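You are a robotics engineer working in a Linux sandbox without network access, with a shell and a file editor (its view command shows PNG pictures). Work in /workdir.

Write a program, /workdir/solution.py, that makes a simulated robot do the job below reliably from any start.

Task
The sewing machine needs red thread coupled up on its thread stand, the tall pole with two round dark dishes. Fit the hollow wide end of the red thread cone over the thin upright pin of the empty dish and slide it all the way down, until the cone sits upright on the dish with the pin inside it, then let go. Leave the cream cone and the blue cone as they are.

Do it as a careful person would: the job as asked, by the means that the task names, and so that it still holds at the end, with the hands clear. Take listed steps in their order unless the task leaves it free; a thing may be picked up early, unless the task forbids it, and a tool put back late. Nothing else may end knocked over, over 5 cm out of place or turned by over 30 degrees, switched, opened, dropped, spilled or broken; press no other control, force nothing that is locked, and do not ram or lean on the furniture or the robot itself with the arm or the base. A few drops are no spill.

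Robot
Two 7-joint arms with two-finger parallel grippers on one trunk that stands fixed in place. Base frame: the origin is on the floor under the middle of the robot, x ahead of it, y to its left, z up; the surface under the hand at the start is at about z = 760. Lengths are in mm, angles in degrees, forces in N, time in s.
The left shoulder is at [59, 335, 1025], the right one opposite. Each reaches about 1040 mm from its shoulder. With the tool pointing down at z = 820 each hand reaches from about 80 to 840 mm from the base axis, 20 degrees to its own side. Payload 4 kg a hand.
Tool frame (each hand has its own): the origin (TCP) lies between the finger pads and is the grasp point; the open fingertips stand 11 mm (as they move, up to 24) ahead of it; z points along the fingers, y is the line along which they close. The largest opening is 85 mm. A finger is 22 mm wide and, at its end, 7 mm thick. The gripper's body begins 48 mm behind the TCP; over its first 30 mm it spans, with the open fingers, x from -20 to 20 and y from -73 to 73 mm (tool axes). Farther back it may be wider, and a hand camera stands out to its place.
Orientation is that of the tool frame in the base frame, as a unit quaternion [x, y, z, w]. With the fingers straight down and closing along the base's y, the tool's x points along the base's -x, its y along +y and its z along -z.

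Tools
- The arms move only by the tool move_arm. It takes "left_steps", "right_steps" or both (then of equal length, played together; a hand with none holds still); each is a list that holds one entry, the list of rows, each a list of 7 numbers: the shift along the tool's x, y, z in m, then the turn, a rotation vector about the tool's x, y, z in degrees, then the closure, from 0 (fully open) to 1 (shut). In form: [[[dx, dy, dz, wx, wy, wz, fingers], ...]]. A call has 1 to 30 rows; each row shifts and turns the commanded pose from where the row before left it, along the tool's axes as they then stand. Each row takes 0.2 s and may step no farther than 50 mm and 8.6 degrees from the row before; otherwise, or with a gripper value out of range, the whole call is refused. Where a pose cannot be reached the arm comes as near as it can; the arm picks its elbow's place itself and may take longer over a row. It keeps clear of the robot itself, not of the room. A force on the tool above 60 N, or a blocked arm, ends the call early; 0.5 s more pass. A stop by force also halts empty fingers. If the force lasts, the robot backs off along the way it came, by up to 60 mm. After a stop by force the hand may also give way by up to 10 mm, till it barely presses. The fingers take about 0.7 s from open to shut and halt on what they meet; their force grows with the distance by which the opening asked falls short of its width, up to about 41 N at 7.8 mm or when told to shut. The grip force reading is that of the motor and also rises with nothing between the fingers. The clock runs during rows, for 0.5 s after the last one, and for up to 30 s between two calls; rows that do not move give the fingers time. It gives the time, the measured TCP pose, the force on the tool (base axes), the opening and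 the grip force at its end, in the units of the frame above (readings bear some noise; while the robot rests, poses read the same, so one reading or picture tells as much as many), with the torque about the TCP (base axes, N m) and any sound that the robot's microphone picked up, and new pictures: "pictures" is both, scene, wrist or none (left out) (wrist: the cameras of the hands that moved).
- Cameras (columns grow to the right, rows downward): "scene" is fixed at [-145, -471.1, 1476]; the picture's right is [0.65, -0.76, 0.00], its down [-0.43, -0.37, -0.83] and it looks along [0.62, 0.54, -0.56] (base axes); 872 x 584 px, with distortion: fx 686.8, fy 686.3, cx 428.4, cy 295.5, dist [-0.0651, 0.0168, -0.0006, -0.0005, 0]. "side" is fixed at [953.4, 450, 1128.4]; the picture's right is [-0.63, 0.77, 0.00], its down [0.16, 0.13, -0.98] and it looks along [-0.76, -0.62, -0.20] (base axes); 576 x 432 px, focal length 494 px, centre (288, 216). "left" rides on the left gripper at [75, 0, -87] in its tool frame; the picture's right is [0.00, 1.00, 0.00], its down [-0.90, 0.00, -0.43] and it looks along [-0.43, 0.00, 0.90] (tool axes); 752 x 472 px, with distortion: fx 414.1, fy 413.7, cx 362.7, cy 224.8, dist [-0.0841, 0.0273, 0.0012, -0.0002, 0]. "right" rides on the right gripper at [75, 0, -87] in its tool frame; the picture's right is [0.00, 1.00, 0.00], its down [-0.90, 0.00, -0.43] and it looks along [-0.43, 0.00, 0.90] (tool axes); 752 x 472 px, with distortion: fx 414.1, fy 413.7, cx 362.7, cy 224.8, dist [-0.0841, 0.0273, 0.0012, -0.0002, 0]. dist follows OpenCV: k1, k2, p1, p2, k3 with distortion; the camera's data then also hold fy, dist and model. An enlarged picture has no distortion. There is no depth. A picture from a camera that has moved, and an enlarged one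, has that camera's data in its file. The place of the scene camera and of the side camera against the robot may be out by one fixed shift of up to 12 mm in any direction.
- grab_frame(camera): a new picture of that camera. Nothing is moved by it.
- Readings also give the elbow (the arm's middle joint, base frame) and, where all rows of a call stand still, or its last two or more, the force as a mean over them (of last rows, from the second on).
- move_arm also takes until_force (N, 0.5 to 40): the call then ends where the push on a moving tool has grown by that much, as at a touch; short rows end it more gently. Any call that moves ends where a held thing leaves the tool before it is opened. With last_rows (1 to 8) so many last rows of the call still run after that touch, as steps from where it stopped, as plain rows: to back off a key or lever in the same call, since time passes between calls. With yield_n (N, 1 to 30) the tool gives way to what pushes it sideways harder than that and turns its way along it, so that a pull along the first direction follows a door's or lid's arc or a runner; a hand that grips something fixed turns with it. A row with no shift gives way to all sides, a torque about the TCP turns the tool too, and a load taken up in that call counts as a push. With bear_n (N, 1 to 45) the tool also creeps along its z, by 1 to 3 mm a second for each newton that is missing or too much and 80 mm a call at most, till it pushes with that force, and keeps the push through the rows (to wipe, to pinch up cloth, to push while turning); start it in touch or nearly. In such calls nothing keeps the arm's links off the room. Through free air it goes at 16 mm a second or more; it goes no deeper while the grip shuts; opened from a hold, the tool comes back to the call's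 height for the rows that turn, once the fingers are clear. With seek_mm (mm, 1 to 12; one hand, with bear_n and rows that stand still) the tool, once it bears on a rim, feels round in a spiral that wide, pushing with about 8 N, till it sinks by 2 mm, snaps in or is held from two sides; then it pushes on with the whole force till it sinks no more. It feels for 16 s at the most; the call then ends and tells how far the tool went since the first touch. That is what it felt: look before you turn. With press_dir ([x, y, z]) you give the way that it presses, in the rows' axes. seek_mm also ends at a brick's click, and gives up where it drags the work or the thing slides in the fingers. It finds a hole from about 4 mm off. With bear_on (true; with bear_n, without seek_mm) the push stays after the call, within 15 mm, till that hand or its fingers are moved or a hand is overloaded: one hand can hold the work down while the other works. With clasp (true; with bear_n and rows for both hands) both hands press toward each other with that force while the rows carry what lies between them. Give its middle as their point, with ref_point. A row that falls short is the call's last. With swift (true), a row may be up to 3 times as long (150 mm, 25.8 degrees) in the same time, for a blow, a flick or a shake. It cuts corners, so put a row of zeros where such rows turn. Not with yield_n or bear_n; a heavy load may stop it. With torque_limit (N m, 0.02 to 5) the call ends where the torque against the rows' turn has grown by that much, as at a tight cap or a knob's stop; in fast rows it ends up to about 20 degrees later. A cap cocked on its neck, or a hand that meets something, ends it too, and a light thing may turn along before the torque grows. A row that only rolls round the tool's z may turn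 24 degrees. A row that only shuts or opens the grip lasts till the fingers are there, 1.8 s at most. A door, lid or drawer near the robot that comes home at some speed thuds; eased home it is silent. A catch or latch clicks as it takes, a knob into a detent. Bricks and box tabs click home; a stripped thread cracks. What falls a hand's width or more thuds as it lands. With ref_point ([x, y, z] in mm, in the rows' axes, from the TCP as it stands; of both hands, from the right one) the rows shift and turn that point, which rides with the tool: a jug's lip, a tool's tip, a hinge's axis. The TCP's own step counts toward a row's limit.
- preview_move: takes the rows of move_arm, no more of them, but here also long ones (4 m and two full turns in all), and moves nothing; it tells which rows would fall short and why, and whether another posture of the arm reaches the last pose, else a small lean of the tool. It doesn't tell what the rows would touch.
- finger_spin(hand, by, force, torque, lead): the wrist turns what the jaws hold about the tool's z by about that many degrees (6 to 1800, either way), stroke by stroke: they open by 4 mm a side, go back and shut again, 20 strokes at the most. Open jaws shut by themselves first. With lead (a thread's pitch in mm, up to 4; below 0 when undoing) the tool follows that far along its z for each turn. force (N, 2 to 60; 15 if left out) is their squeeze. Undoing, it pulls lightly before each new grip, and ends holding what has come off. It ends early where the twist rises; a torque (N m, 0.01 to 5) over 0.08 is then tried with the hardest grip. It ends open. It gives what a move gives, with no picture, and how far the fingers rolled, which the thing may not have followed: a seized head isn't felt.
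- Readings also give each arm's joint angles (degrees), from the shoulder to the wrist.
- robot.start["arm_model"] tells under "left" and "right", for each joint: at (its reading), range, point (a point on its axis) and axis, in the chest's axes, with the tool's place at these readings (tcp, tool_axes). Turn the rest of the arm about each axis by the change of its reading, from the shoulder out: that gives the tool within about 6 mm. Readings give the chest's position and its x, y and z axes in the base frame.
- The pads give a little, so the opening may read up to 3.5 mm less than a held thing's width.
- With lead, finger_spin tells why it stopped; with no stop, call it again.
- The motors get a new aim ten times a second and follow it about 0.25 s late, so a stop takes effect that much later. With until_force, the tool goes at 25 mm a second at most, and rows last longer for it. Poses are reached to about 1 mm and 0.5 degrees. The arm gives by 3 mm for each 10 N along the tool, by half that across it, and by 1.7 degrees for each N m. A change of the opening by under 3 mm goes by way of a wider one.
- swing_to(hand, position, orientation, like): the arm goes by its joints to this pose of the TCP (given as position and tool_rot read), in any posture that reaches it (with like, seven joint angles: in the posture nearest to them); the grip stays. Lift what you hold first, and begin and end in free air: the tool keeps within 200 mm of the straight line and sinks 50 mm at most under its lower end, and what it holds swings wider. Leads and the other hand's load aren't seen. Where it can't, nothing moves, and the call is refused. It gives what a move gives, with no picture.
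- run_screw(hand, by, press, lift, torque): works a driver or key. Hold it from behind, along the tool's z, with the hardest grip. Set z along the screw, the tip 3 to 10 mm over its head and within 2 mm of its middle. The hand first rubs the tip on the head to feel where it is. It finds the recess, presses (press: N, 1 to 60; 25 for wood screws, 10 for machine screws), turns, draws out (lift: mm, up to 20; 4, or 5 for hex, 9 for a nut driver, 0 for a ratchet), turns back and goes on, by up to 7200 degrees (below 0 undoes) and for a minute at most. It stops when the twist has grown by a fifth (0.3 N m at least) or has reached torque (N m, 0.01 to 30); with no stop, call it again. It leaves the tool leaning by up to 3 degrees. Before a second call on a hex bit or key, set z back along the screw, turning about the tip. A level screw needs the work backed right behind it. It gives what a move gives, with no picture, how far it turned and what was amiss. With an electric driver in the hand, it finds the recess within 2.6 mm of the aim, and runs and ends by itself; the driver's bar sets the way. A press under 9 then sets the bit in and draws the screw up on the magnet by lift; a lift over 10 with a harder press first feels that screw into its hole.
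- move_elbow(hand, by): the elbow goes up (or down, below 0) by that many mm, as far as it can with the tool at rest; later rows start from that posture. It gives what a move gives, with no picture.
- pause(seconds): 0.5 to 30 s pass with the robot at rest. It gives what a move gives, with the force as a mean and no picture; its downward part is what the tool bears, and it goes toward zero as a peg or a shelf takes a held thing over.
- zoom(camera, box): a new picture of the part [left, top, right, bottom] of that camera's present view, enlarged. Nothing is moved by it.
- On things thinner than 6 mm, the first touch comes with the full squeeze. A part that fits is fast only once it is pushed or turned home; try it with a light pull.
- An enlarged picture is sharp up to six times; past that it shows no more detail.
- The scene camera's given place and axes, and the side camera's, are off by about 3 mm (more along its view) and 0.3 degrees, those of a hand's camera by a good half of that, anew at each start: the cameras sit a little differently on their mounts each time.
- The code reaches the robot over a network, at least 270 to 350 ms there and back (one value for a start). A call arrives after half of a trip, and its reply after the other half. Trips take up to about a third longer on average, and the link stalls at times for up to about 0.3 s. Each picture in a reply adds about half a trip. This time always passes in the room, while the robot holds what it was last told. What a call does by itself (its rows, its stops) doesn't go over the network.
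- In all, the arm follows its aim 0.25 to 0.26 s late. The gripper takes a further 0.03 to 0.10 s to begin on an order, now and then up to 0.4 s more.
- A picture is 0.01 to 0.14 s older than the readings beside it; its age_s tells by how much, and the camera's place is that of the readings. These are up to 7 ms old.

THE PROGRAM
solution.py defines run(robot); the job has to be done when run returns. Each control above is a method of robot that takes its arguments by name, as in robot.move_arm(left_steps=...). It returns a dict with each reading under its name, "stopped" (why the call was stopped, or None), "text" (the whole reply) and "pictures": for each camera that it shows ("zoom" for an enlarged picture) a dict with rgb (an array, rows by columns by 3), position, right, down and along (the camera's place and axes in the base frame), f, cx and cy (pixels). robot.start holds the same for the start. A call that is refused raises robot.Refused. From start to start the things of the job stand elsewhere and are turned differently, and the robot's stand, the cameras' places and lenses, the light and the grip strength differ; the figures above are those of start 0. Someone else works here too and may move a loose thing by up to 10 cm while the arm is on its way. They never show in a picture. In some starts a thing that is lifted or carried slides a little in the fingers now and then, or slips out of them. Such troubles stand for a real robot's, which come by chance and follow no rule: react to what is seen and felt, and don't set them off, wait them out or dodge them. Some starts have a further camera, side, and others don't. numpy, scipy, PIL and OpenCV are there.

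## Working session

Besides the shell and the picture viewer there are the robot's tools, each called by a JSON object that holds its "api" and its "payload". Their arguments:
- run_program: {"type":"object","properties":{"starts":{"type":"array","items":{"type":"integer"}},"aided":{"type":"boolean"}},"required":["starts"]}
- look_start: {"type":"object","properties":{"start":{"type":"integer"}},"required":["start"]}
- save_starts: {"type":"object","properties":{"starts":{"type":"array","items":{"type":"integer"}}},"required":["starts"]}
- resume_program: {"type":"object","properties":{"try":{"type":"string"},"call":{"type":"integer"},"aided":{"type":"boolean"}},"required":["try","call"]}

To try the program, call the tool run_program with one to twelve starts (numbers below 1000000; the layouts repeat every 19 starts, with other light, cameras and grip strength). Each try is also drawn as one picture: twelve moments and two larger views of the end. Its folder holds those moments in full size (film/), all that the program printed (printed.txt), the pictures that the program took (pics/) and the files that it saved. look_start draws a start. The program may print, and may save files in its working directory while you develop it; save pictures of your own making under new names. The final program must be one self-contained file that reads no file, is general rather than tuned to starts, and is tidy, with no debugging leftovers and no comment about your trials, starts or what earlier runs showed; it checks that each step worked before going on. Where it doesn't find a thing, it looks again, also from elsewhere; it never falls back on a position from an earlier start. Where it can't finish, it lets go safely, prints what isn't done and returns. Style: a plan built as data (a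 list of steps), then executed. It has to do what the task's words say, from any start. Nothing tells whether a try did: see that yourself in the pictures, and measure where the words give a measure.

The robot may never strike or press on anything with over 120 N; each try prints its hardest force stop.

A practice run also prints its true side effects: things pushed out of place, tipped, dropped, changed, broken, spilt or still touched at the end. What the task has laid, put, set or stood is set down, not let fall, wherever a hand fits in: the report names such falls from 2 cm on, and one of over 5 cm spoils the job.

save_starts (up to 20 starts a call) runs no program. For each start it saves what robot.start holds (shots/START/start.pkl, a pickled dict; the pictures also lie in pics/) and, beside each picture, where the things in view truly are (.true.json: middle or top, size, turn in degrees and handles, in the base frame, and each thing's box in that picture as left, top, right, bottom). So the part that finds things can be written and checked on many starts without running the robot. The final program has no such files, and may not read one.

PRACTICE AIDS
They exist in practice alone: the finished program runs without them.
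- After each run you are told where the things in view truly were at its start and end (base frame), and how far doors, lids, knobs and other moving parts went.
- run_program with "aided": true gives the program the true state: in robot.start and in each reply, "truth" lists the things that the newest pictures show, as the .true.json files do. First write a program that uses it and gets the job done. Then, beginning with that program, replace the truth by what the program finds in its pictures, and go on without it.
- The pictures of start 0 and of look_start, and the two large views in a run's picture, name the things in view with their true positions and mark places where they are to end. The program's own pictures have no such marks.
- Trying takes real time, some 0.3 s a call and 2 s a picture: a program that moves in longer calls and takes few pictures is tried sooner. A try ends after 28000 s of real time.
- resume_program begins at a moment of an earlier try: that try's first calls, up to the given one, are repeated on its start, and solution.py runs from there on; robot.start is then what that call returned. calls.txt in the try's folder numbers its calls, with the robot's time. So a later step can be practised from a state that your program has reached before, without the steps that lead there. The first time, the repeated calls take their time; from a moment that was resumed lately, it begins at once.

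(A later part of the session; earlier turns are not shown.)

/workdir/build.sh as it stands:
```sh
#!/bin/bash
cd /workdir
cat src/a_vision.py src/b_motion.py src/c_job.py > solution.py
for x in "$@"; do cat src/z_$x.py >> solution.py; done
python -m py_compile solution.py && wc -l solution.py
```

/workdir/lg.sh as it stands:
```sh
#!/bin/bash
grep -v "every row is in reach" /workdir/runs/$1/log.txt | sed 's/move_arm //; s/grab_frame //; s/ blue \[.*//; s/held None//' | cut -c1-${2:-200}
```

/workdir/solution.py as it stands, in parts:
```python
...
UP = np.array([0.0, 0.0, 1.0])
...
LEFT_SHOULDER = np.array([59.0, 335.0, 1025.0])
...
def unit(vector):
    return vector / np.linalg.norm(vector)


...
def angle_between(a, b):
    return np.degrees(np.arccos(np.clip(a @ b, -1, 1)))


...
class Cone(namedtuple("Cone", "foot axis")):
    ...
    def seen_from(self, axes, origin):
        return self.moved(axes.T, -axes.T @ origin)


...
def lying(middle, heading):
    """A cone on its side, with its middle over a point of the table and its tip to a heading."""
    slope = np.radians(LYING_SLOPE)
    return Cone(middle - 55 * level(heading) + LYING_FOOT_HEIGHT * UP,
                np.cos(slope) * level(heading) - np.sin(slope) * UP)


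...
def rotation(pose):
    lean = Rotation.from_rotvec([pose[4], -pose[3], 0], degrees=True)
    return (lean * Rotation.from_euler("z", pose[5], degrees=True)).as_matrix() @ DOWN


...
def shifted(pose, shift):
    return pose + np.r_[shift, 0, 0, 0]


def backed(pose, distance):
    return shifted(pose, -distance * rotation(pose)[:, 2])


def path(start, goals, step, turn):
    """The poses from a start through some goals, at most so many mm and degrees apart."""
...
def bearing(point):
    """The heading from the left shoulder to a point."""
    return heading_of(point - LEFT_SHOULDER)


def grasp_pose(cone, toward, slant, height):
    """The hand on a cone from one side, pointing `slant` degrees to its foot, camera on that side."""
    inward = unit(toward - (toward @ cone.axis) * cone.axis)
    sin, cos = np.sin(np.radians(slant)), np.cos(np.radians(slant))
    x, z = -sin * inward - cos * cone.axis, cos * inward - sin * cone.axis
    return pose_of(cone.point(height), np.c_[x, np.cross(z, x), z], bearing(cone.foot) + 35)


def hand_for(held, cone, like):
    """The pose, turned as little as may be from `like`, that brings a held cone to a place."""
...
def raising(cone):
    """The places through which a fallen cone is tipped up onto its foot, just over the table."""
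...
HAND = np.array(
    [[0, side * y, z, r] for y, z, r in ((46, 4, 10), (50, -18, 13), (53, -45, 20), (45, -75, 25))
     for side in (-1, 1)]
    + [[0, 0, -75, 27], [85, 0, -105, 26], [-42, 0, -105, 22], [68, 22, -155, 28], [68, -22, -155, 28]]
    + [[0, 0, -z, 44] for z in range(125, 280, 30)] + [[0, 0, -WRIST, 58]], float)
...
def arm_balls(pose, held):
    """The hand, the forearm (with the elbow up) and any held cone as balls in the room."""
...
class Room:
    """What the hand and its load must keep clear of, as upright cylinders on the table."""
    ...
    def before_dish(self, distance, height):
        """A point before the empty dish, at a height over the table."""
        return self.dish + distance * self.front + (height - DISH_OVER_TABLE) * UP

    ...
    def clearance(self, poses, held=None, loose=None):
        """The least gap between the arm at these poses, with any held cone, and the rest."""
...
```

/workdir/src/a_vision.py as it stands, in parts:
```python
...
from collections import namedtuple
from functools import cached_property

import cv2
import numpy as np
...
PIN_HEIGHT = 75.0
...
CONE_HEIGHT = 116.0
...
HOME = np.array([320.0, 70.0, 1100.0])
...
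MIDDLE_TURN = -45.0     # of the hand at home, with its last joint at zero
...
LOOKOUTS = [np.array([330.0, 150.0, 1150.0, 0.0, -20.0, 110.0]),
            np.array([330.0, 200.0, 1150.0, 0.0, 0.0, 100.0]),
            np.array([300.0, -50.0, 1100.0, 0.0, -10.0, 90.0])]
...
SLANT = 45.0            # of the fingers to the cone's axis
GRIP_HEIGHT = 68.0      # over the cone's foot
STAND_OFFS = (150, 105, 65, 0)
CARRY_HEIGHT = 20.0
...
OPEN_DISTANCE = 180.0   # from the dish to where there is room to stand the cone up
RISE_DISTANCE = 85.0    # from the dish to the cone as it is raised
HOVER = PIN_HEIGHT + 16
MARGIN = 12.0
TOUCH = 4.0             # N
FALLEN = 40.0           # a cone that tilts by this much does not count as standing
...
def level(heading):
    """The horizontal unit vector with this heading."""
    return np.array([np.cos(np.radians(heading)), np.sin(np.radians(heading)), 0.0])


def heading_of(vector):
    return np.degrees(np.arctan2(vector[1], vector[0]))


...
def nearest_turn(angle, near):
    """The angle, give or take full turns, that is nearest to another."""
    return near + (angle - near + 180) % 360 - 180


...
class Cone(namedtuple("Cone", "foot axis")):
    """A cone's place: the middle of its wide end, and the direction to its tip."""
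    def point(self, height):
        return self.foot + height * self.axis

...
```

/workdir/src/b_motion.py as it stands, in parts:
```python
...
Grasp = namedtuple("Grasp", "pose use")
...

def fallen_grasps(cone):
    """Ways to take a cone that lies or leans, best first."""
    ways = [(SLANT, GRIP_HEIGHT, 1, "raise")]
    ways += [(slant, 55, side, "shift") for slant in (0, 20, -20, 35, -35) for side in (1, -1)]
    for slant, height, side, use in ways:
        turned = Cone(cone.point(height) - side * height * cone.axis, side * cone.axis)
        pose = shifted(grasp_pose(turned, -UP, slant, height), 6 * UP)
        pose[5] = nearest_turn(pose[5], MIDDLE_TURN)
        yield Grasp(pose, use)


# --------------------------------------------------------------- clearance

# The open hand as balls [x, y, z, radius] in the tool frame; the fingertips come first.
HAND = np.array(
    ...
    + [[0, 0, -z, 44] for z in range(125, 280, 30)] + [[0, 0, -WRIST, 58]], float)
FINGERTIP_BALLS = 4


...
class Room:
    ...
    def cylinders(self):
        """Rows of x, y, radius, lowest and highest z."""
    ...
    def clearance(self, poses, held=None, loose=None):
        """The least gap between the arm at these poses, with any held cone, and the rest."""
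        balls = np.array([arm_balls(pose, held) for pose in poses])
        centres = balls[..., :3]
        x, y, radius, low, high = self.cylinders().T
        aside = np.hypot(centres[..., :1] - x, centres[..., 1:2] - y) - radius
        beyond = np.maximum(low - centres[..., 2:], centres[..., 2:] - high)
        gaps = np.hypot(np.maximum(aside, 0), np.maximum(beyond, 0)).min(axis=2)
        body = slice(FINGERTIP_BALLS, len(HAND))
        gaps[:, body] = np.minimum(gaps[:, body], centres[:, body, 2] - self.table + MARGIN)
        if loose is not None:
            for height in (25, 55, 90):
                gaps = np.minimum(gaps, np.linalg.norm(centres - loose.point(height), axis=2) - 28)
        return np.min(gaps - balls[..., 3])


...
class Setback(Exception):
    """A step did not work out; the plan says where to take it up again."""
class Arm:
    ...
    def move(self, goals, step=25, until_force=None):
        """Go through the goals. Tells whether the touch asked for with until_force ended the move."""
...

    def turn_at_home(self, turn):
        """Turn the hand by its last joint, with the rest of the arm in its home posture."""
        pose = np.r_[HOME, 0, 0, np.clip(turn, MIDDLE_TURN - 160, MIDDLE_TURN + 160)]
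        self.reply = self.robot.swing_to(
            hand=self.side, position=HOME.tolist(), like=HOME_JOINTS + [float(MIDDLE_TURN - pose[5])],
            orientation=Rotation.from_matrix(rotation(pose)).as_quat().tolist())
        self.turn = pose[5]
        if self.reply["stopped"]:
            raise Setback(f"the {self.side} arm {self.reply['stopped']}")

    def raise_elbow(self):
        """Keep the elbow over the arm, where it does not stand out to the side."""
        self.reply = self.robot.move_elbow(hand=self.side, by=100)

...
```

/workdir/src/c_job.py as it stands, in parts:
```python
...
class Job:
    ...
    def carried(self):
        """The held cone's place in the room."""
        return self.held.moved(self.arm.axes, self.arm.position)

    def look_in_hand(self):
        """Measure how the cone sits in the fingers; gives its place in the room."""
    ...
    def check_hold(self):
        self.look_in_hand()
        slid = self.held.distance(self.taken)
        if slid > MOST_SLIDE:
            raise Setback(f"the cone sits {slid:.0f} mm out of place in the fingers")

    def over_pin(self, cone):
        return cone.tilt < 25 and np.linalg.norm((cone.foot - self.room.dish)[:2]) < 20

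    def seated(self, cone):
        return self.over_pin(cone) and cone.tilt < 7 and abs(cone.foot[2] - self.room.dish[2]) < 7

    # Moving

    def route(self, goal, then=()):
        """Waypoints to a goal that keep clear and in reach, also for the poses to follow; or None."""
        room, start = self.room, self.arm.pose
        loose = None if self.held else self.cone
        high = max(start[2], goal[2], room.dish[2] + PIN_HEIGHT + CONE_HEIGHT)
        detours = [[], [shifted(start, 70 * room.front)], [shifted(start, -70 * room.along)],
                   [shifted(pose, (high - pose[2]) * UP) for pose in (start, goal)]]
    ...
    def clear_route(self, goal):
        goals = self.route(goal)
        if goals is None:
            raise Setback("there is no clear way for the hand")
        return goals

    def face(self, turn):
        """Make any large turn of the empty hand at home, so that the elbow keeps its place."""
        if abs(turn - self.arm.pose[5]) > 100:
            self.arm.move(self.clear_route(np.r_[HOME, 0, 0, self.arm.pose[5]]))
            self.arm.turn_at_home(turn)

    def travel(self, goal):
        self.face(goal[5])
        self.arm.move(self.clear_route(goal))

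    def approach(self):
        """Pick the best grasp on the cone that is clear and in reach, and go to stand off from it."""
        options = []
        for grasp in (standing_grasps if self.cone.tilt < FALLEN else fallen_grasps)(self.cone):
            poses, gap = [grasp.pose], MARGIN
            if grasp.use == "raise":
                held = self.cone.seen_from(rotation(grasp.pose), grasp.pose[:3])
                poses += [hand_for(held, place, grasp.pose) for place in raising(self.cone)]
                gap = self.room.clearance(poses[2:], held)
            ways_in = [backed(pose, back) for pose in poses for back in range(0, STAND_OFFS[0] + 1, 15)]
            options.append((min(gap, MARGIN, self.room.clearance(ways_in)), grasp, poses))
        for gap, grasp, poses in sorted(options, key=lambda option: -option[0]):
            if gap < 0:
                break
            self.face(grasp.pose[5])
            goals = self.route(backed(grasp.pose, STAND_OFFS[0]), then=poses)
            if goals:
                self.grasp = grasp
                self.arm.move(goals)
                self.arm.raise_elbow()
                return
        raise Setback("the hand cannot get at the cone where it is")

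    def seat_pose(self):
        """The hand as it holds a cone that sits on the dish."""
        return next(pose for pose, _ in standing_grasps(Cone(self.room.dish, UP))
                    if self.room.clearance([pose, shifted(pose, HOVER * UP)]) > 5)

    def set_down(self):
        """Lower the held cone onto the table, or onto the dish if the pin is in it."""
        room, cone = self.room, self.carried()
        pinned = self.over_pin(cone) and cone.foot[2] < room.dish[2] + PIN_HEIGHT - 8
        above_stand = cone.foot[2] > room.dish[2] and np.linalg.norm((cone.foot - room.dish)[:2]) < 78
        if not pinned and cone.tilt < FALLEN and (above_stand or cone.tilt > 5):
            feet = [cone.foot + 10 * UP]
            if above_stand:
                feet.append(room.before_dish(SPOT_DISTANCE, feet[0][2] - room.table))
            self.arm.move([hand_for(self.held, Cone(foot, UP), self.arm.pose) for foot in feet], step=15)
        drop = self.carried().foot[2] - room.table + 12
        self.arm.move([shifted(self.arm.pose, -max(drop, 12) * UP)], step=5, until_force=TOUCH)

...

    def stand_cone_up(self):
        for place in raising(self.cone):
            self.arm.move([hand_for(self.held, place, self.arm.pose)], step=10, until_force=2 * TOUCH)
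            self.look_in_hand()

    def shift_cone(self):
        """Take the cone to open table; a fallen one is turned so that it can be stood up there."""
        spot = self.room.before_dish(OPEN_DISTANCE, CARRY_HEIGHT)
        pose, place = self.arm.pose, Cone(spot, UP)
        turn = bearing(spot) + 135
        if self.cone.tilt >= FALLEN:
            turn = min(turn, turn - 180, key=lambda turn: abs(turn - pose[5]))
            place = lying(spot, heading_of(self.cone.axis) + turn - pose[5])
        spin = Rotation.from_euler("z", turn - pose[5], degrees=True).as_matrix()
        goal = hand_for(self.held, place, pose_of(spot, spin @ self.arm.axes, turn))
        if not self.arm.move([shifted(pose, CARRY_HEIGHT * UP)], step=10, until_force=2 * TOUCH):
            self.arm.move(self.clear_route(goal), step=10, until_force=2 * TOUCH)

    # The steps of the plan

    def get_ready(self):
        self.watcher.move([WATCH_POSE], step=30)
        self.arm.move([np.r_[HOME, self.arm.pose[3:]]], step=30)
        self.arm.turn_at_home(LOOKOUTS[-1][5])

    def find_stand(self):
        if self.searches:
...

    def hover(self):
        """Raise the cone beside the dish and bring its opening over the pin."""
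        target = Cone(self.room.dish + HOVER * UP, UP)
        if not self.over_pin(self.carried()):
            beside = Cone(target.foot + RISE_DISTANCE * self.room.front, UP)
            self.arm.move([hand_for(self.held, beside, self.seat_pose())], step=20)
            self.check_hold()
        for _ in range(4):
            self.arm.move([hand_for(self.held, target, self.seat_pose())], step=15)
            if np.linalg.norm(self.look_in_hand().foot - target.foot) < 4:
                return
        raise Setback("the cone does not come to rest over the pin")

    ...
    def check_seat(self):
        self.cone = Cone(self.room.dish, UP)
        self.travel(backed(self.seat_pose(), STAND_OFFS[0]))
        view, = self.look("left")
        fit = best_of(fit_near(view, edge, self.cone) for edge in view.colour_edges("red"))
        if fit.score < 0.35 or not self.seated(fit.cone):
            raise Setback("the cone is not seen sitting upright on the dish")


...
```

View /workdir/t.png

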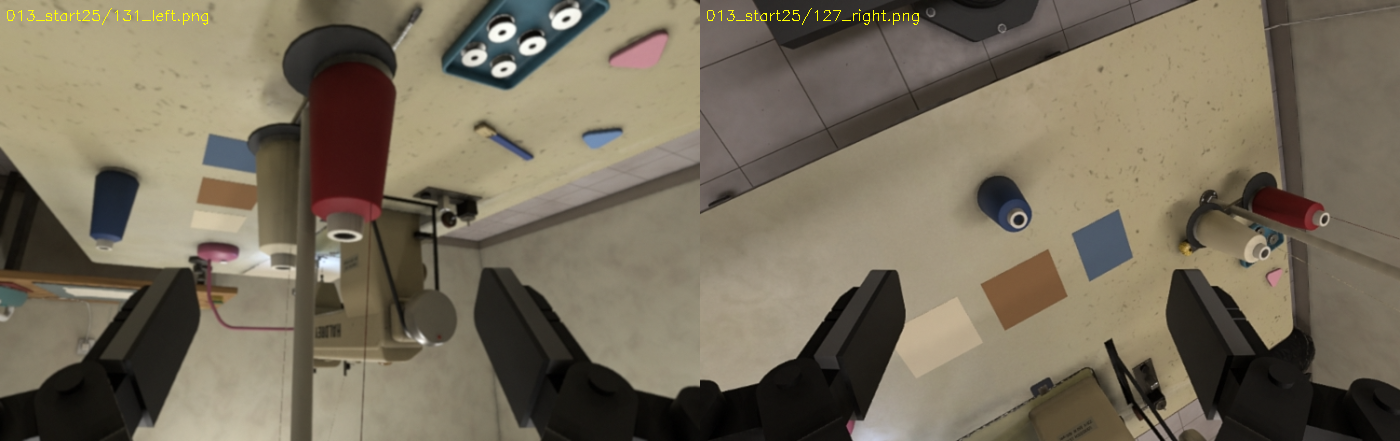

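```bash
cd /workdir && ./build.sh && cat > k5.py <<'EOF'
from solution import *
np.set_printoptions(precision=0, suppress=True, linewidth=200)
def j(pose):
    b = arm_balls(pose, None); w, e = b[len(HAND)-1,:3], b[-1,:3]
    return angle_between(unit(w-e), rotation(pose)[:,2]), angle_between(unit(e-LEFT_SHOULDER), unit(w-e)), e[1]
for slant in (45, 35):
  for off in (-45,-60,-75,-90,-105,-120,-135):
    J=[];G=[]
    for dx in (530,630):
      for dy in (60,160):
        room=Room(np.array([dx,dy,824.]),-90)
        spot=room.before_dish(180,0)
        cone=lying(spot,bearing(spot)+off)
        g=shifted(grasp_pose(cone,-UP,slant,68),6*UP)
        held=cone.seen_from(rotation(g),g[:3])
        ps=[g]+[hand_for(held,p,g) for p in raising(cone)]
        allp=path(backed(g,150),ps+[backed(ps[-1],150)],15,5)
        J+= [j(p) for p in allp]
        G.append(room.clearance([backed(p,b) for p in ps for b in range(0,151,15)]))
    J=np.array(J); print(slant,off,'J6',J[:,0].min().round(),J[:,0].max().round(),'J4',J[:,1].min().round(),J[:,1].max().round(),'gap',np.array(G))
EOF
python k5.py; for s in 17 24 27 28; do ./lg.sh 013_start$s 170| grep -B3 "fell short" | head -4; ./lg.sh 013_start$s | grep -A8 DROP | grep "find_cone left"; done
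```

```text
956 solution.py
45 -45 J6 23.0 137.0 J4 0.0 145.0 gap [51. 42. 51. 22.]
45 -60 J6 30.0 126.0 J4 15.0 134.0 gap [51. 51. 51. 51.]
45 -75 J6 33.0 104.0 J4 49.0 126.0 gap [51. 51. 51. 51.]
45 -90 J6 34.0 93.0 J4 70.0 123.0 gap [51. 51. 51. 51.]
45 -105 J6 32.0 107.0 J4 48.0 127.0 gap [36. 51. 49. 51.]
45 -120 J6 28.0 128.0 J4 13.0 135.0 gap [-2. 30. 21. 44.]
45 -135 J6 22.0 139.0 J4 0.0 146.0 gap [-24. -10. -23.  12.]
35 -45 J6 23.0 128.0 J4 9.0 145.0 gap [56. 44. 53. 29.]
35 -60 J6 29.0 108.0 J4 41.0 134.0 gap [56. 56. 56. 56.]
35 -75 J6 33.0 94.0 J4 60.0 126.0 gap [56. 56. 56. 56.]
35 -90 J6 33.0 100.0 J4 64.0 123.0 gap [48. 56. 56. 56.]
35 -105 J6 31.0 117.0 J4 35.0 127.0 gap [ 7. 41. 30. 56.]
35 -120 J6 26.0 138.0 J4 0.0 135.0 gap [-33.   0. -11.  19.]
35 -135 J6 20.0 144.0 J4 0.0 145.0 gap [-49. -39. -46. -22.]
82 move<set_down<put_right t=151.3 p=[457.0, 83.3, 827.1] w=49.8 F=[-0.4, 0.7, 0.0] J=[66, 72, 56, 59, -20, 99, 54] el=[230, -34, 1150] stopped in row 4 (left hand): the 
83 set_fingers<let_go<put_right t=152.9 p=[457.1, 83.3, 827.0] w=85.2 F=[0.1, -0.2, -0.2] J=[66, 72, 56, 59, -20, 99, 54] el=[230, -34, 1150]
84 move<let_go<put_right t=155.3 p=[474.1, 18.1, 897.3] w=85.2 F=[-0.9, 0.0, -0.3] J=[55, 70, 32, 32, -3, 118, 42] el=[290, 7, 1164]
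   SETBACK the left arm fell short of its goal
36 find_cone left T[459.0, 126.0, 784.0]/96
81 move<set_down<put_right t=156.8 p=[456.2, 69.6, 827.4] w=49.6 F=[-0.1, 0.1, 0.4] J=[66, 73, 54, 56, -18, 100, 54] el=[235, -33, 1147] stopped in row 4 (left hand): the
82 set_fingers<let_go<put_right t=158.4 p=[456.2, 69.6, 827.4] w=84.6 F=[-0.3, -0.6, 0.4] J=[66, 73, 54, 56, -18, 100, 54] el=[236, -33, 1145]
83 move<let_go<put_right t=160.9 p=[470.3, 11.4, 886.8] w=84.6 F=[-0.4, 0.5, 0.2] J=[54, 71, 26, 31, 1, 118, 40] el=[295, 9, 1159]
   SETBACK the left arm fell short of its goal
36 find_cone left T[495.0, 101.0, 784.0]/96
81 move<set_down<put_right t=145.3 p=[401.8, 28.8, 829.9] w=49.7 F=[-0.6, -0.8, 0.2] J=[69, 65, 34, 62, -3, 95, 43] el=[203, -26, 1198] stopped in row 4 (left hand): the 
82 set_fingers<let_go<put_right t=146.9 p=[401.8, 28.8, 829.9] w=85.2 F=[0.0, -0.3, 0.0] J=[69, 65, 34, 62, -3, 95, 43] el=[203, -26, 1198]
83 move<let_go<put_right t=148.9 p=[409.4, -44.4, 903.8] w=85.2 F=[1.2, -0.1, 0.1] J=[66, 69, 33, 34, -3, 118, 42] el=[225, -25, 1171]
   SETBACK the left arm fell short of its goal
36 find_cone left T[437.0, 59.0, 784.0]/96
43 find_cone left T[455.0, 41.0, 784.0]/96
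```

```bash
cd /workdir && cat > ed.py <<'EOF'
A, B, C = '/workdir/src/a_vision.py', '/workdir/src/b_motion.py', '/workdir/src/c_job.py'
def sub(path, old, new):
    s = open(path).read()
    assert s.count(old) == 1, (path, old, s.count(old))
    open(path, 'w').write(s.replace(old, new))
def between(path, a, b, new):
    s = open(path).read()
    assert s.count(a) == 1, (a, s.count(a))
    i = s.index(a); j = s.index(b, i + 1)
    open(path, 'w').write(s[:i] + new + s[j:])
EOF
python - <<'EOF'
from ed import *
between(B, 'def fallen_grasps', '# --------------------------------------------------------------- clearance', '''def raising_heading(point):
    """Where a lying cone's tip should point for the wrist to have the most room to raise it."""
    return bearing(point) - 90


def fallen_grasps(cone):
    """Ways to take a cone that lies or leans, best first. Side 1 has the camera to its foot."""
    askew = nearest_turn(heading_of(cone.axis) - raising_heading(cone.foot), 0)
    ways = [(GRIP_HEIGHT, 0, SLANT, 1)] if abs(askew) < 20 else []
    ways += product((55, 35), (0, 15, -15, 35, -35), (0, 20, -20, 35, -35), (1, -1) if askew < 60 else (-1, 1))
    for height, roll, slant, side in ways:
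        turned = Cone(cone.point(height) - side * height * cone.axis, side * cone.axis)
        toward = Rotation.from_rotvec(roll * cone.axis, degrees=True).apply(-UP)
        pose = shifted(grasp_pose(turned, toward, slant, height), 6 * UP)
        pose[5] = nearest_turn(pose[5], MIDDLE_TURN)
        yield Grasp(pose, "raise" if slant == SLANT else "shift")


''')
sub(A, 'from functools import cached_property\n', 'from functools import cached_property\nfrom itertools import product\n')
sub(B, 'FINGERTIP_BALLS = 4\n', '')
sub(B, '# The open hand as balls [x, y, z, radius] in the tool frame; the fingertips come first.', '# The open hand as balls [x, y, z, radius] in the tool frame; the wrist comes last.')
sub(B, '''        body = slice(FINGERTIP_BALLS, len(HAND))
        gaps[:, body] = np.minimum(gaps[:, body], centres[:, body, 2] - self.table + MARGIN)
''', '''        hand = slice(len(HAND))
        gaps[:, hand] = np.minimum(gaps[:, hand], centres[:, hand, 2] - self.table)
''')
between(C, '    def over_pin', '    # Moving', '''    def off_centre(self, cone):
        return np.linalg.norm((cone.foot - self.room.dish)[:2])

    def over_pin(self, cone):
        return cone.tilt < 25 and self.off_centre(cone) < 22

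    def seated(self, cone):
        return cone.tilt < 5 and self.off_centre(cone) < 8 and abs(cone.foot[2] - self.room.dish[2]) < 7

''')
between(C, '    def face(self', '    def travel', '''    def go_home(self, turn):
        """Take the empty hand home, where it can turn far while the elbow keeps its place."""
        pose = self.arm.pose
        self.arm.move(self.route(np.r_[HOME, 0, 0, pose[5]]) or [shifted(pose, CONE_HEIGHT * UP)])
        self.arm.swing_home(turn)

    def face(self, turn):
        if abs(turn - self.arm.pose[5]) > 100:
            self.go_home(turn)

''')
sub(B, '''    def turn_at_home(self, turn):
        """Turn the hand by its last joint, with the rest of the arm in its home posture."""''', '''    def swing_home(self, turn):
        """Take up the home posture, with the hand turned by its last joint alone."""''')
sub(C, 'self.arm.turn_at_home(LOOKOUTS[-1][5])', 'self.arm.swing_home(LOOKOUTS[-1][5])')
between(C, '    def approach(self', '    def seat_pose', '''    def rate(self, grasp):
        """How much room a grasp leaves, up to the margin wanted, and the poses that it leads to."""
        poses, gap = [grasp.pose], MARGIN
        if grasp.use == "raise":
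            held = self.cone.seen_from(rotation(grasp.pose), grasp.pose[:3])
            poses += [hand_for(held, place, grasp.pose) for place in raising(self.cone)]
            gap = min(gap, self.room.clearance(poses[2:], held))
        ways_in = [backed(pose, back) for pose in poses for back in range(0, STAND_OFFS[0] + 1, 15)]
        return min(gap, self.room.clearance(ways_in)), grasp, poses + ways_in[-1:]

    def approach(self):
        """Pick the best grasp on the cone that is clear and in reach, and go to stand off from it."""
        grasps = (standing_grasps if self.cone.tilt < FALLEN else fallen_grasps)(self.cone)
        for gap, grasp, poses in sorted(map(self.rate, grasps), key=lambda option: -option[0])[:12]:
            if gap < LEAST_GAP:
                break
            self.face(grasp.pose[5])
            goals = self.route(backed(grasp.pose, STAND_OFFS[0]), then=poses)
            if goals:
                self.grasp = grasp
                self.arm.move(goals)
                self.arm.raise_elbow()
                return
        self.go_home(self.arm.pose[5])
        raise Setback("the hand cannot get at the cone where it is")

''')
sub(C, "above_stand = cone.foot[2] > room.dish[2] and np.linalg.norm((cone.foot - room.dish)[:2]) < 78", "above_stand = cone.foot[2] > room.dish[2] and self.off_centre(cone) < RISE_DISTANCE - 7")
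between(C, '    def stand_cone_up', '    # The steps of the plan', '''    def stand_cone_up(self):
        for place in raising(self.cone):
            self.arm.move([hand_for(self.held, place, self.arm.pose)], step=10, until_force=2 * TOUCH)
            self.arm.raise_elbow()
            self.look_in_hand()

    def shift_cone(self):
        """Take the cone to open table; a fallen one is turned so that it can be stood up there."""
        spot = self.room.before_dish(OPEN_DISTANCE, CARRY_HEIGHT)
        place, turn = Cone(spot, UP), bearing(spot) + 135
        if self.cone.tilt >= FALLEN:
            place = lying(spot, raising_heading(spot))
            turn = raising_heading(spot) + (180 if self.held.axis[0] < 0 else 0)
        self.arm.move([shifted(self.arm.pose, CARRY_HEIGHT * UP)], step=10, until_force=2 * TOUCH)
        goal = hand_for(self.held, place, np.r_[spot, 0, 0, turn])
        self.arm.move(self.clear_route(goal), step=10, until_force=2 * TOUCH)

''')
between(C, '    def hover(self', '        for _ in range(4):', '''    def hover(self):
        """Raise the cone beside the dish and bring its opening over the pin, or centre it on the pin."""
        target, cone = Cone(self.room.dish + HOVER * UP, UP), self.carried()
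        if self.over_pin(cone):
            target.foot[2] = min(target.foot[2], cone.foot[2] + CARRY_HEIGHT)
        else:
            beside = Cone(target.foot + RISE_DISTANCE * self.room.front, UP)
            self.arm.move([hand_for(self.held, beside, self.seat_pose())], step=20)
            self.check_hold()
''')
sub(A, 'MARGIN = 12.0\n', 'MARGIN = 12.0           # the gap wanted between the arm\'s model and other things\nLEAST_GAP = -5.0        # the model is about this much stouter than the arm\n')
EOF
./build.sh && cat > k6.py <<'EOF'
from solution import *
import time
np.set_printoptions(precision=0, suppress=True, linewidth=200)
class J(Job):
    def __init__(s): s.room=Room(np.array([580,110,824.]),-90)
j=J()
def best(c):
    j.cone=c
    o=sorted(map(j.rate,(standing_grasps if c.tilt<FALLEN else fallen_grasps)(c)),key=lambda o:-o[0])[0]
    return o
def mk(mid,tilt,hd):
    ax=np.sin(np.radians(tilt))*level(hd)+np.cos(np.radians(tilt))*UP
    return Cone(np.array(mid,float)-58*ax,ax)
t=time.time(); o=best(mk((515,52,813),59,-66)); print(o[0],o[1],time.time()-t)
rng=np.random.default_rng(0); res=[]
cyl=j.room.cylinders()
while len(res)<80:
    p=np.array([rng.uniform(470,560),rng.uniform(-60,180),760.]); c=lying(p,rng.uniform(0,360))
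    ok=True
    for h,r in ((10,30),(30,28),(55,26),(80,23),(100,20)):
        q=c.point(h); aside=np.hypot(q[0]-cyl[:,0],q[1]-cyl[:,1])-cyl[:,2]; be=np.maximum(cyl[:,3]-q[2],q[2]-cyl[:,4])
        if np.hypot(np.maximum(aside,0),np.maximum(be,0)).min()<r: ok=False
    if ok: o=best(c); res.append((o[0],p[0],p[1],heading_of(c.axis)))
res=np.array(sorted(res)); print(res[:14]); print((res[:,0]<-5).mean(),(res[:,0]<0).mean())
EOF
python k6.py
```

```text
975 solution.py
6.012957906743679 Grasp(pose=array([514.,  54., 817.,  59., -44., -68.]), use='shift') 0.5277695655822754
[[ -12.  535.  -40.  127.]
 [ -10.  521.    2.   87.]
 [ -10.  531.   16. -104.]
 [ -10.  537.  144.   50.]
 [ -10.  539.  160.   46.]
 [ -10.  544.   40.  -61.]
 [  -9.  512.  138. -115.]
 [  -9.  507.  116. -104.]
 [  -8.  523.  144.   52.]
 [  -8.  541.   74.   80.]
 [  -7.  515.   67.  -77.]
 [  -6.  533.   11.  -84.]
 [  -5.  527.   59.   59.]
 [  -5.  511.   62.  -76.]]
0.175 0.225
```

```bash
cd /workdir && python - <<'EOF'
from ed import *
between(B, 'def fallen_grasps', '# --------------------------------------------------------------- clearance', '''def fallen_grasps(cone):
    """Ways to take a cone that lies or leans, best first. End 1 has the camera to its foot."""
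    askew = nearest_turn(heading_of(cone.axis) - raising_heading(cone.foot), 0)
    ways = [(0, 0, GRIP_HEIGHT, SLANT, 1)] if abs(askew) < 20 else []
    ways += product((0, 25, -25), (0, 11, -11), (55, 35, 80), (0, 30, -30), (1, -1) if askew < 60 else (-1, 1))
    for roll, aside, height, slant, end in ways:
        turned = Cone(cone.point(height) - end * height * cone.axis, end * cone.axis)
        toward = Rotation.from_rotvec(roll * cone.axis, degrees=True).apply(-UP)
        pose = grasp_pose(turned, toward, slant, height)
        pose[5] = nearest_turn(pose[5], MIDDLE_TURN)
        yield Grasp(shifted(pose, 6 * UP + aside * rotation(pose)[:, 1]), "raise" if slant == SLANT else "shift")


''')
EOF
./build.sh && python k6.py
```

```text
975 solution.py
11.617815368657133 Grasp(pose=array([515.,  29., 826.,  19.,  10., -53.]), use='shift') 1.056098222732544
[[  -9.  531.   16. -104.]
 [  -7.  541.   74.   80.]
 [  -5.  537.  144.   50.]
 [  -5.  535.  -40.  127.]
 [  -4.  544.   40.  -61.]
 [  -4.  521.    2.   87.]
 [  -3.  515.   67.  -77.]
 [  -3.  523.  144.   52.]
 [  -3.  533.   11.  -84.]
 [  -2.  527.   59.   59.]
 [  -2.  511.   62.  -76.]
 [  -1.  530.  112.   60.]
 [  -1.  539.  160.   46.]
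 [   1.  512.  138. -115.]]
0.0375 0.1625
```

```bash
cd /workdir && python - <<'EOF'
from ed import *
between(C, '    def over_pin', '    def seated', '''    def over_pin(self, cone):
        """Whether the pin is in the cone, or points into its opening."""
        to_tip = self.room.dish + PIN_HEIGHT * UP - cone.foot
        return cone.tilt < FALLEN and np.linalg.norm(np.cross(to_tip, cone.axis)) < 22

''')
sub(C, '''        if fit.score < 0.35 or not self.seated(fit.cone):
            raise Setback("the cone is not seen sitting upright on the dish")
''', '''        if fit.score < 0.35:
            raise Setback("the cone is not seen on the dish")
        self.cone = fit.cone
        return None if self.seated(self.cone) else "reach for the cone"
''')
EOF
./build.sh dev drop
```

```text
1037 solution.py
```

{"api": "run_program", "payload": {"starts": [16,25,30,31,32,33,34,35], "aided": true}}

```text
start 16: the program ran to its end; ended at 205 s after 118 calls; force stops 0; side effects: none; picture: runs/014_start16/film.png
truly, at the start (base frame, mm): thread cone middle [408.0, -130.0, 818.0], turned 132.0 degrees; right thread stand dish top [580.0, 60.0, 824.0], turned 90.0 degrees; thread cone middle [580.0, -60.0, 882.0], turned 90.0 degrees; thread cone middle [395.0, -350.0, 818.0], turned 90.0 degrees
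truly, at the end (base frame, mm): thread cone middle [579.0, 59.0, 882.0], turned -99.0 degrees; right thread stand dish top [580.0, 60.0, 824.0], turned 90.0 degrees; thread cone middle [580.0, -60.0, 882.0], turned 90.0 degrees; full bobbin middle [703.0, 100.0, 768.0], turned 90.0 degrees; empty bobbin middle [703.0, 68.0, 768.0], turned 90.0 degrees; bobbin tray middle [720.0, 100.0, 768.0], turned 94.0 degrees; empty bobbin middle [737.0, 132.0, 768.0], turned 90.0 degrees; flat screwdriver middle [638.0, 0.0, 772.0], turned 92.0 degrees; full bobbin middle [737.0, 100.0, 768.0], turned 90.0 degrees; full bobbin middle [737.0, 68.0, 768.0], turned 90.0 degrees; marking chalk middle [838.0, 128.0, 763.0], turned 140.0 degrees; thread cone middle [395.0, -350.0, 818.0], turned 90.0 degrees; lint brush middle [856.0, -41.0, 764.0], turned 165.0 degrees; test swatch middle [560.0, -220.0, 760.0]
truly, parts that move: handwheel turns from 0 (shut) to 360 (open) degrees: 0 at the start, 0 to 0 on the way, 0 at the end
bring the cone over the pin: dropped on purpose
Done: the red cone sits upright on the dish with the pin inside it.

start 25: the program ran to its end; ended at 156 s after 98 calls; force stops 0; side effects: none; picture: runs/014_start25/film.png
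truly, at the start (base frame, mm): thread cone middle [385.0, -187.0, 818.0], turned -6.0 degrees; right thread stand dish top [630.0, 110.0, 824.0], turned 90.0 degrees; thread cone middle [445.0, -300.0, 818.0], turned 90.0 degrees; thread cone middle [630.0, -10.0, 882.0], turned 90.0 degrees; test swatch middle [610.0, -170.0, 760.0]; pocket facing middle [615.0, -320.0, 760.0]
truly, at the end (base frame, mm): thread cone middle [632.0, 103.0, 882.0], turned 0.0 degrees; right thread stand dish top [630.0, 110.0, 824.0], turned 90.0 degrees; thread cone middle [630.0, -10.0, 882.0], turned 90.0 degrees; full bobbin middle [753.0, 150.0, 768.0], turned 90.0 degrees; empty bobbin middle [753.0, 118.0, 768.0], turned 90.0 degrees; flat screwdriver middle [688.0, 50.0, 772.0], turned 92.0 degrees; bobbin tray middle [770.0, 150.0, 768.0], turned 94.0 degrees; empty bobbin middle [787.0, 182.0, 768.0], turned 90.0 degrees; full bobbin middle [787.0, 150.0, 768.0], turned 90.0 degrees; full bobbin middle [787.0, 118.0, 768.0], turned 90.0 degrees; marking chalk middle [888.0, 178.0, 763.0], turned 140.0 degrees; thread cone middle [445.0, -300.0, 818.0], turned 90.0 degrees; lint brush middle [906.0, 8.0, 764.0], turned 165.0 degrees; test swatch middle [610.0, -170.0, 760.0]
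truly, parts that move: table drawer slides from 0 (shut) to 220 (open) mm: 0 at the start, 0 to 0 on the way, 0 at the end; handwheel turns from 0 (shut) to 360 (open) degrees: 0 at the start, 0 to 0 on the way, 0 at the end
carry the cone to the stand: the cone sits 30 mm out of place in the fingers
carry the cone to the stand: the cone sits 24 mm out of place in the fingers
bring the cone over the pin: dropped on purpose
Done: the red cone sits upright on the dish with the pin inside it.

start 30: the program ran to its end; ended at 184 s after 108 calls; force stops 0; side effects: none; picture: runs/014_start30/film.png
truly, at the start (base frame, mm): thread cone middle [367.0, -194.0, 818.0], turned 59.0 degrees; right thread stand dish top [580.0, 110.0, 824.0], turned 90.0 degrees; thread cone middle [395.0, -300.0, 818.0], turned 90.0 degrees; thread cone middle [580.0, -10.0, 882.0], turned 90.0 degrees; test swatch middle [560.0, -170.0, 760.0]; pocket facing middle [565.0, -320.0, 760.0]; flat screwdriver middle [638.0, 50.0, 772.0], turned 92.0 degrees
truly, at the end (base frame, mm): thread cone middle [580.0, 110.0, 882.0], turned 70.0 degrees; right thread stand dish top [580.0, 110.0, 824.0], turned 90.0 degrees; thread cone middle [580.0, -10.0, 882.0], turned 90.0 degrees; full bobbin middle [703.0, 150.0, 768.0], turned 90.0 degrees; empty bobbin middle [703.0, 118.0, 768.0], turned 90.0 degrees; flat screwdriver middle [638.0, 50.0, 772.0], turned 92.0 degrees; bobbin tray middle [720.0, 150.0, 768.0], turned 94.0 degrees; empty bobbin middle [737.0, 182.0, 768.0], turned 90.0 degrees; full bobbin middle [737.0, 150.0, 768.0], turned 90.0 degrees; full bobbin middle [737.0, 118.0, 768.0], turned 90.0 degrees; marking chalk middle [838.0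, 178.0, 763.0], turned 140.0 degrees; thread cone middle [395.0, -300.0, 818.0], turned 90.0 degrees; lint brush middle [856.0, 9.0, 764.0], turned 165.0 degrees; test swatch middle [560.0, -170.0, 760.0]
truly, parts that move: table drawer slides from 0 (shut) to 220 (open) mm: 0 at the start, 0 to 0 on the way, 0 at the end; handwheel turns from 0 (shut) to 360 (open) degrees: 0 at the start, 0 to 0 on the way, 0 at the end
carry the cone to the stand: the cone sits 21 mm out of place in the fingers
carry the cone to the stand: the cone sits 23 mm out of place in the fingers
bring the cone over the pin: dropped on purpose
while setting the cone down: the left arm stopped in row 8 (left hand): the held thing left the tool
Done: the red cone sits upright on the dish with the pin inside it.

start 31: the program ran to its end; ended at 240 s after 127 calls; force stops 0; side effects: none; picture: runs/014_start31/film.png
truly, at the start (base frame, mm): thread cone middle [406.0, -137.0, 818.0], turned -21.0 degrees; right thread stand dish top [630.0, 60.0, 824.0], turned 90.0 degrees; thread cone middle [445.0, -350.0, 818.0], turned 90.0 degrees; thread cone middle [630.0, -60.0, 882.0], turned 90.0 degrees; test swatch middle [610.0, -220.0, 760.0]; pocket facing middle [615.0, -370.0, 760.0]
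truly, at the end (base frame, mm): thread cone middle [631.0, 60.0, 882.0], turned -5.0 degrees; right thread stand dish top [630.0, 60.0, 824.0], turned 90.0 degrees; thread cone middle [630.0, -60.0, 882.0], turned 90.0 degrees; full bobbin middle [753.0, 100.0, 768.0], turned 90.0 degrees; empty bobbin middle [753.0, 68.0, 768.0], turned 90.0 degrees; bobbin tray middle [770.0, 100.0, 768.0], turned 94.0 degrees; flat screwdriver middle [688.0, 0.0, 772.0], turned 92.0 degrees; empty bobbin middle [787.0, 132.0, 768.0], turned 90.0 degrees; full bobbin middle [787.0, 100.0, 768.0], turned 90.0 degrees; full bobbin middle [787.0, 68.0, 768.0], turned 90.0 degrees; marking chalk middle [888.0, 128.0, 763.0], turned 140.0 degrees; thread cone middle [445.0, -350.0, 818.0], turned 90.0 degrees; lint brush middle [906.0, -41.0, 764.0], turned 165.0 degrees; test swatch middle [610.0, -220.0, 760.0]
truly, parts that move: table drawer slides from 0 (shut) to 220 (open) mm: 0 at the start, 0 to 0 on the way, 0 at the end; handwheel turns from 0 (shut) to 360 (open) degrees: 0 at the start, 0 to 0 on the way, 0 at the end
bring the cone over the pin: dropped on purpose
Done: the red cone sits upright on the dish with the pin inside it.

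start 32: the program ran to its end; ended at 205 s after 117 calls; force stops 0; side effects: none; picture: runs/014_start32/film.png
truly, at the start (base frame, mm): thread cone middle [379.0, -84.0, 818.0], turned -12.0 degrees; right thread stand dish top [530.0, 110.0, 824.0], turned 90.0 degrees; thread cone middle [530.0, -10.0, 882.0], turned 90.0 degrees; test swatch middle [510.0, -170.0, 760.0]; thread cone middle [345.0, -300.0, 818.0], turned 90.0 degrees; pocket facing middle [515.0, -320.0, 760.0]; flat screwdriver middle [588.0, 50.0, 772.0], turned 92.0 degrees; handwheel middle [820.0, -201.0, 960.0], turned to 0.0 degrees (shut 0.0, open 360.0); full bobbin middle [653.0, 150.0, 768.0], turned 90.0 degrees; empty bobbin middle [653.0, 118.0, 768.0], turned 90.0 degrees
truly, at the end (base frame, mm): thread cone middle [529.0, 109.0, 882.0], turned 130.0 degrees; right thread stand dish top [530.0, 110.0, 824.0], turned 90.0 degrees; thread cone middle [530.0, -10.0, 882.0], turned 90.0 degrees; full bobbin middle [653.0, 150.0, 768.0], turned 90.0 degrees; empty bobbin middle [653.0, 118.0, 768.0], turned 90.0 degrees; bobbin tray middle [670.0, 150.0, 768.0], turned 94.0 degrees; flat screwdriver middle [588.0, 50.0, 772.0], turned 92.0 degrees; empty bobbin middle [687.0, 182.0, 768.0], turned 90.0 degrees; full bobbin middle [687.0, 150.0, 768.0], turned 90.0 degrees; full bobbin middle [687.0, 118.0, 768.0], turned 90.0 degrees; marking chalk middle [788.0, 178.0, 763.0], turned 140.0 degrees; thread cone middle [345.0, -300.0, 818.0], turned 90.0 degrees; lint brush middle [806.0, 8.0, 764.0], turned 165.0 degrees; test swatch middle [510.0, -170.0, 760.0]
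truly, parts that move: handwheel turns from 0 (shut) to 360 (open) degrees: 0 at the start, 0 to 0 on the way, 0 at the end
bring the cone over the pin: dropped on purpose
Done: the red cone sits upright on the dish with the pin inside it.

start 33: the program ran to its end; ended at 221 s after 140 calls; force stops 0; side effects: none; picture: runs/014_start33/film.png
truly, at the start (base frame, mm): thread cone middle [386.0, -42.0, 818.0], turned 156.0 degrees; right thread stand dish top [580.0, 110.0, 824.0], turned 90.0 degrees; thread cone middle [580.0, -10.0, 882.0], turned 90.0 degrees; thread cone middle [395.0, -300.0, 818.0], turned 90.0 degrees; test swatch middle [560.0, -170.0, 760.0]; pocket facing middle [565.0, -320.0, 760.0]; full bobbin middle [703.0, 150.0, 768.0], turned 90.0 degrees; flat screwdriver middle [638.0, 50.0, 772.0], turned 92.0 degrees; empty bobbin middle [703.0, 118.0, 768.0], turned 90.0 degrees; empty bobbin middle [737.0, 182.0, 768.0], turned 90.0 degrees; bobbin tray middle [720.0, 150.0, 768.0], turned 94.0 degrees; full bobbin middle [737.0, 150.0, 768.0], turned 90.0 degrees; full bobbin middle [737.0, 118.0, 768.0], turned 90.0 degrees
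truly, at the end (base frame, mm): thread cone middle [581.0, 108.0, 882.0], turned -176.0 degrees; right thread stand dish top [580.0, 110.0, 824.0], turned 90.0 degrees; thread cone middle [580.0, -10.0, 882.0], turned 90.0 degrees; full bobbin middle [703.0, 150.0, 768.0], turned 90.0 degrees; empty bobbin middle [703.0, 118.0, 768.0], turned 90.0 degrees; bobbin tray middle [720.0, 150.0, 768.0], turned 94.0 degrees; flat screwdriver middle [638.0, 50.0, 772.0], turned 92.0 degrees; empty bobbin middle [737.0, 182.0, 768.0], turned 90.0 degrees; full bobbin middle [737.0, 150.0, 768.0], turned 90.0 degrees; full bobbin middle [737.0, 118.0, 768.0], turned 90.0 degrees; marking chalk middle [838.0, 178.0, 763.0], turned 140.0 degrees; thread cone middle [395.0, -300.0, 818.0], turned 90.0 degrees; lint brush middle [856.0, 8.0, 764.0], turned 165.0 degrees; test swatch middle [560.0, -170.0, 760.0]
truly, parts that move: handwheel turns from 0 (shut) to 360 (open) degrees: 0 at the start, 0 to 0 on the way, 0 at the end
carry the cone to the stand: the cone sits 23 mm out of place in the fingers
carry the cone to the stand: the cone sits 23 mm out of place in the fingers
bring the cone over the pin: dropped on purpose
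bring the cone over the pin: the left arm stopped in row 7 (left hand): the held thing left the tool
Done: the red cone sits upright on the dish with the pin inside it.

start 34: the program ran to its end; ended at 410 s after 246 calls; force stops 0; side effects: cone was dropped, not set down; picture: runs/014_start34/film.png
truly, at the start (base frame, mm): thread cone middle [285.0, -130.0, 818.0], turned 20.0 degrees; right thread stand dish top [580.0, 110.0, 824.0], turned 90.0 degrees; thread cone middle [580.0, -10.0, 882.0], turned 90.0 degrees; thread cone middle [395.0, -300.0, 818.0], turned 90.0 degrees; test swatch middle [560.0, -170.0, 760.0]; pocket facing middle [565.0, -320.0, 760.0]; flat screwdriver middle [638.0, 50.0, 772.0], turned 92.0 degrees; full bobbin middle [703.0, 150.0, 768.0], turned 90.0 degrees; empty bobbin middle [703.0, 118.0, 768.0], turned 90.0 degrees
truly, at the end (base frame, mm): thread cone middle [581.0, 109.0, 882.0], turned -51.0 degrees; right thread stand dish top [580.0, 110.0, 824.0], turned 90.0 degrees; thread cone middle [580.0, -10.0, 882.0], turned 90.0 degrees; full bobbin middle [703.0, 150.0, 768.0], turned 90.0 degrees; empty bobbin middle [703.0, 118.0, 768.0], turned 90.0 degrees; bobbin tray middle [720.0, 150.0, 768.0], turned 94.0 degrees; flat screwdriver middle [638.0, 50.0, 772.0], turned 92.0 degrees; empty bobbin middle [737.0, 182.0, 768.0], turned 90.0 degrees; full bobbin middle [737.0, 150.0, 768.0], turned 90.0 degrees; full bobbin middle [737.0, 118.0, 768.0], turned 90.0 degrees; marking chalk middle [838.0, 178.0, 763.0], turned 140.0 degrees; thread cone middle [395.0, -300.0, 818.0], turned 90.0 degrees; lint brush middle [856.0, 9.0, 764.0], turned 165.0 degrees; test swatch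 middle [560.0, -170.0, 760.0]
truly, parts that move: table drawer slides from 0 (shut) to 220 (open) mm: 0 at the start, 0 to 0 on the way, 0 at the end; handwheel turns from 0 (shut) to 360 (open) degrees: 0 at the start, 0 to 0 on the way, 0 at the end
bring the cone over the pin: dropped on purpose
bring the cone over the pin: the left arm stopped in row 7 (left hand): the held thing left the tool
carry the cone to the stand: the cone sits 29 mm out of place in the fingers
carry the cone to the stand: the cone sits 19 mm out of place in the fingers
Done: the red cone sits upright on the dish with the pin inside it.

start 35: the program ran to its end; ended at 236 s after 138 calls; force stops 0; side effects: none; picture: runs/014_start35/film.png
truly, at the start (base frame, mm): thread cone middle [408.0, -130.0, 818.0], turned 132.0 degrees; right thread stand dish top [580.0, 60.0, 824.0], turned 90.0 degrees; thread cone middle [395.0, -350.0, 818.0], turned 90.0 degrees; thread cone middle [580.0, -60.0, 882.0], turned 90.0 degrees; test swatch middle [560.0, -220.0, 760.0]; pocket facing middle [565.0, -370.0, 760.0]; flat screwdriver middle [638.0, 0.0, 772.0], turned 92.0 degrees; handwheel middle [870.0, -251.0, 960.0], turned to 0.0 degrees (shut 0.0, open 360.0); pocket piece middle [565.0, -530.0, 760.0]; full bobbin middle [703.0, 100.0, 768.0], turned 90.0 degrees; empty bobbin middle [703.0, 68.0, 768.0], turned 90.0 degrees; bobbin tray middle [720.0, 100.0, 768.0], turned 94.0 degrees; empty bobbin middle [737.0, 132.0, 768.0], turned 90.0 degrees
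truly, at the end (base frame, mm): thread cone middle [579.0, 59.0, 882.0], turned -140.0 degrees; right thread stand dish top [580.0, 60.0, 824.0], turned 90.0 degrees; thread cone middle [580.0, -60.0, 882.0], turned 90.0 degrees; full bobbin middle [703.0, 100.0, 768.0], turned 90.0 degrees; empty bobbin middle [703.0, 68.0, 768.0], turned 90.0 degrees; bobbin tray middle [720.0, 100.0, 768.0], turned 94.0 degrees; empty bobbin middle [737.0, 132.0, 768.0], turned 90.0 degrees; flat screwdriver middle [638.0, 0.0, 772.0], turned 92.0 degrees; full bobbin middle [737.0, 100.0, 768.0], turned 90.0 degrees; full bobbin middle [737.0, 68.0, 768.0], turned 90.0 degrees; marking chalk middle [838.0, 128.0, 763.0], turned 140.0 degrees; thread cone middle [395.0, -350.0, 818.0], turned 90.0 degrees; lint brush middle [856.0, -41.0, 764.0], turned 165.0 degrees; test swatch middle [560.0, -220.0, 760.0]
truly, parts that move: handwheel turns from 0 (shut) to 360 (open) degrees: 0 at the start, 0 to 0 on the way, 0 at the end
bring the cone over the pin: dropped on purpose
put the cone right: the left arm stopped in row 4 (left hand): the held thing left the tool
Done: the red cone sits upright on the dish with the pin inside it.
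```

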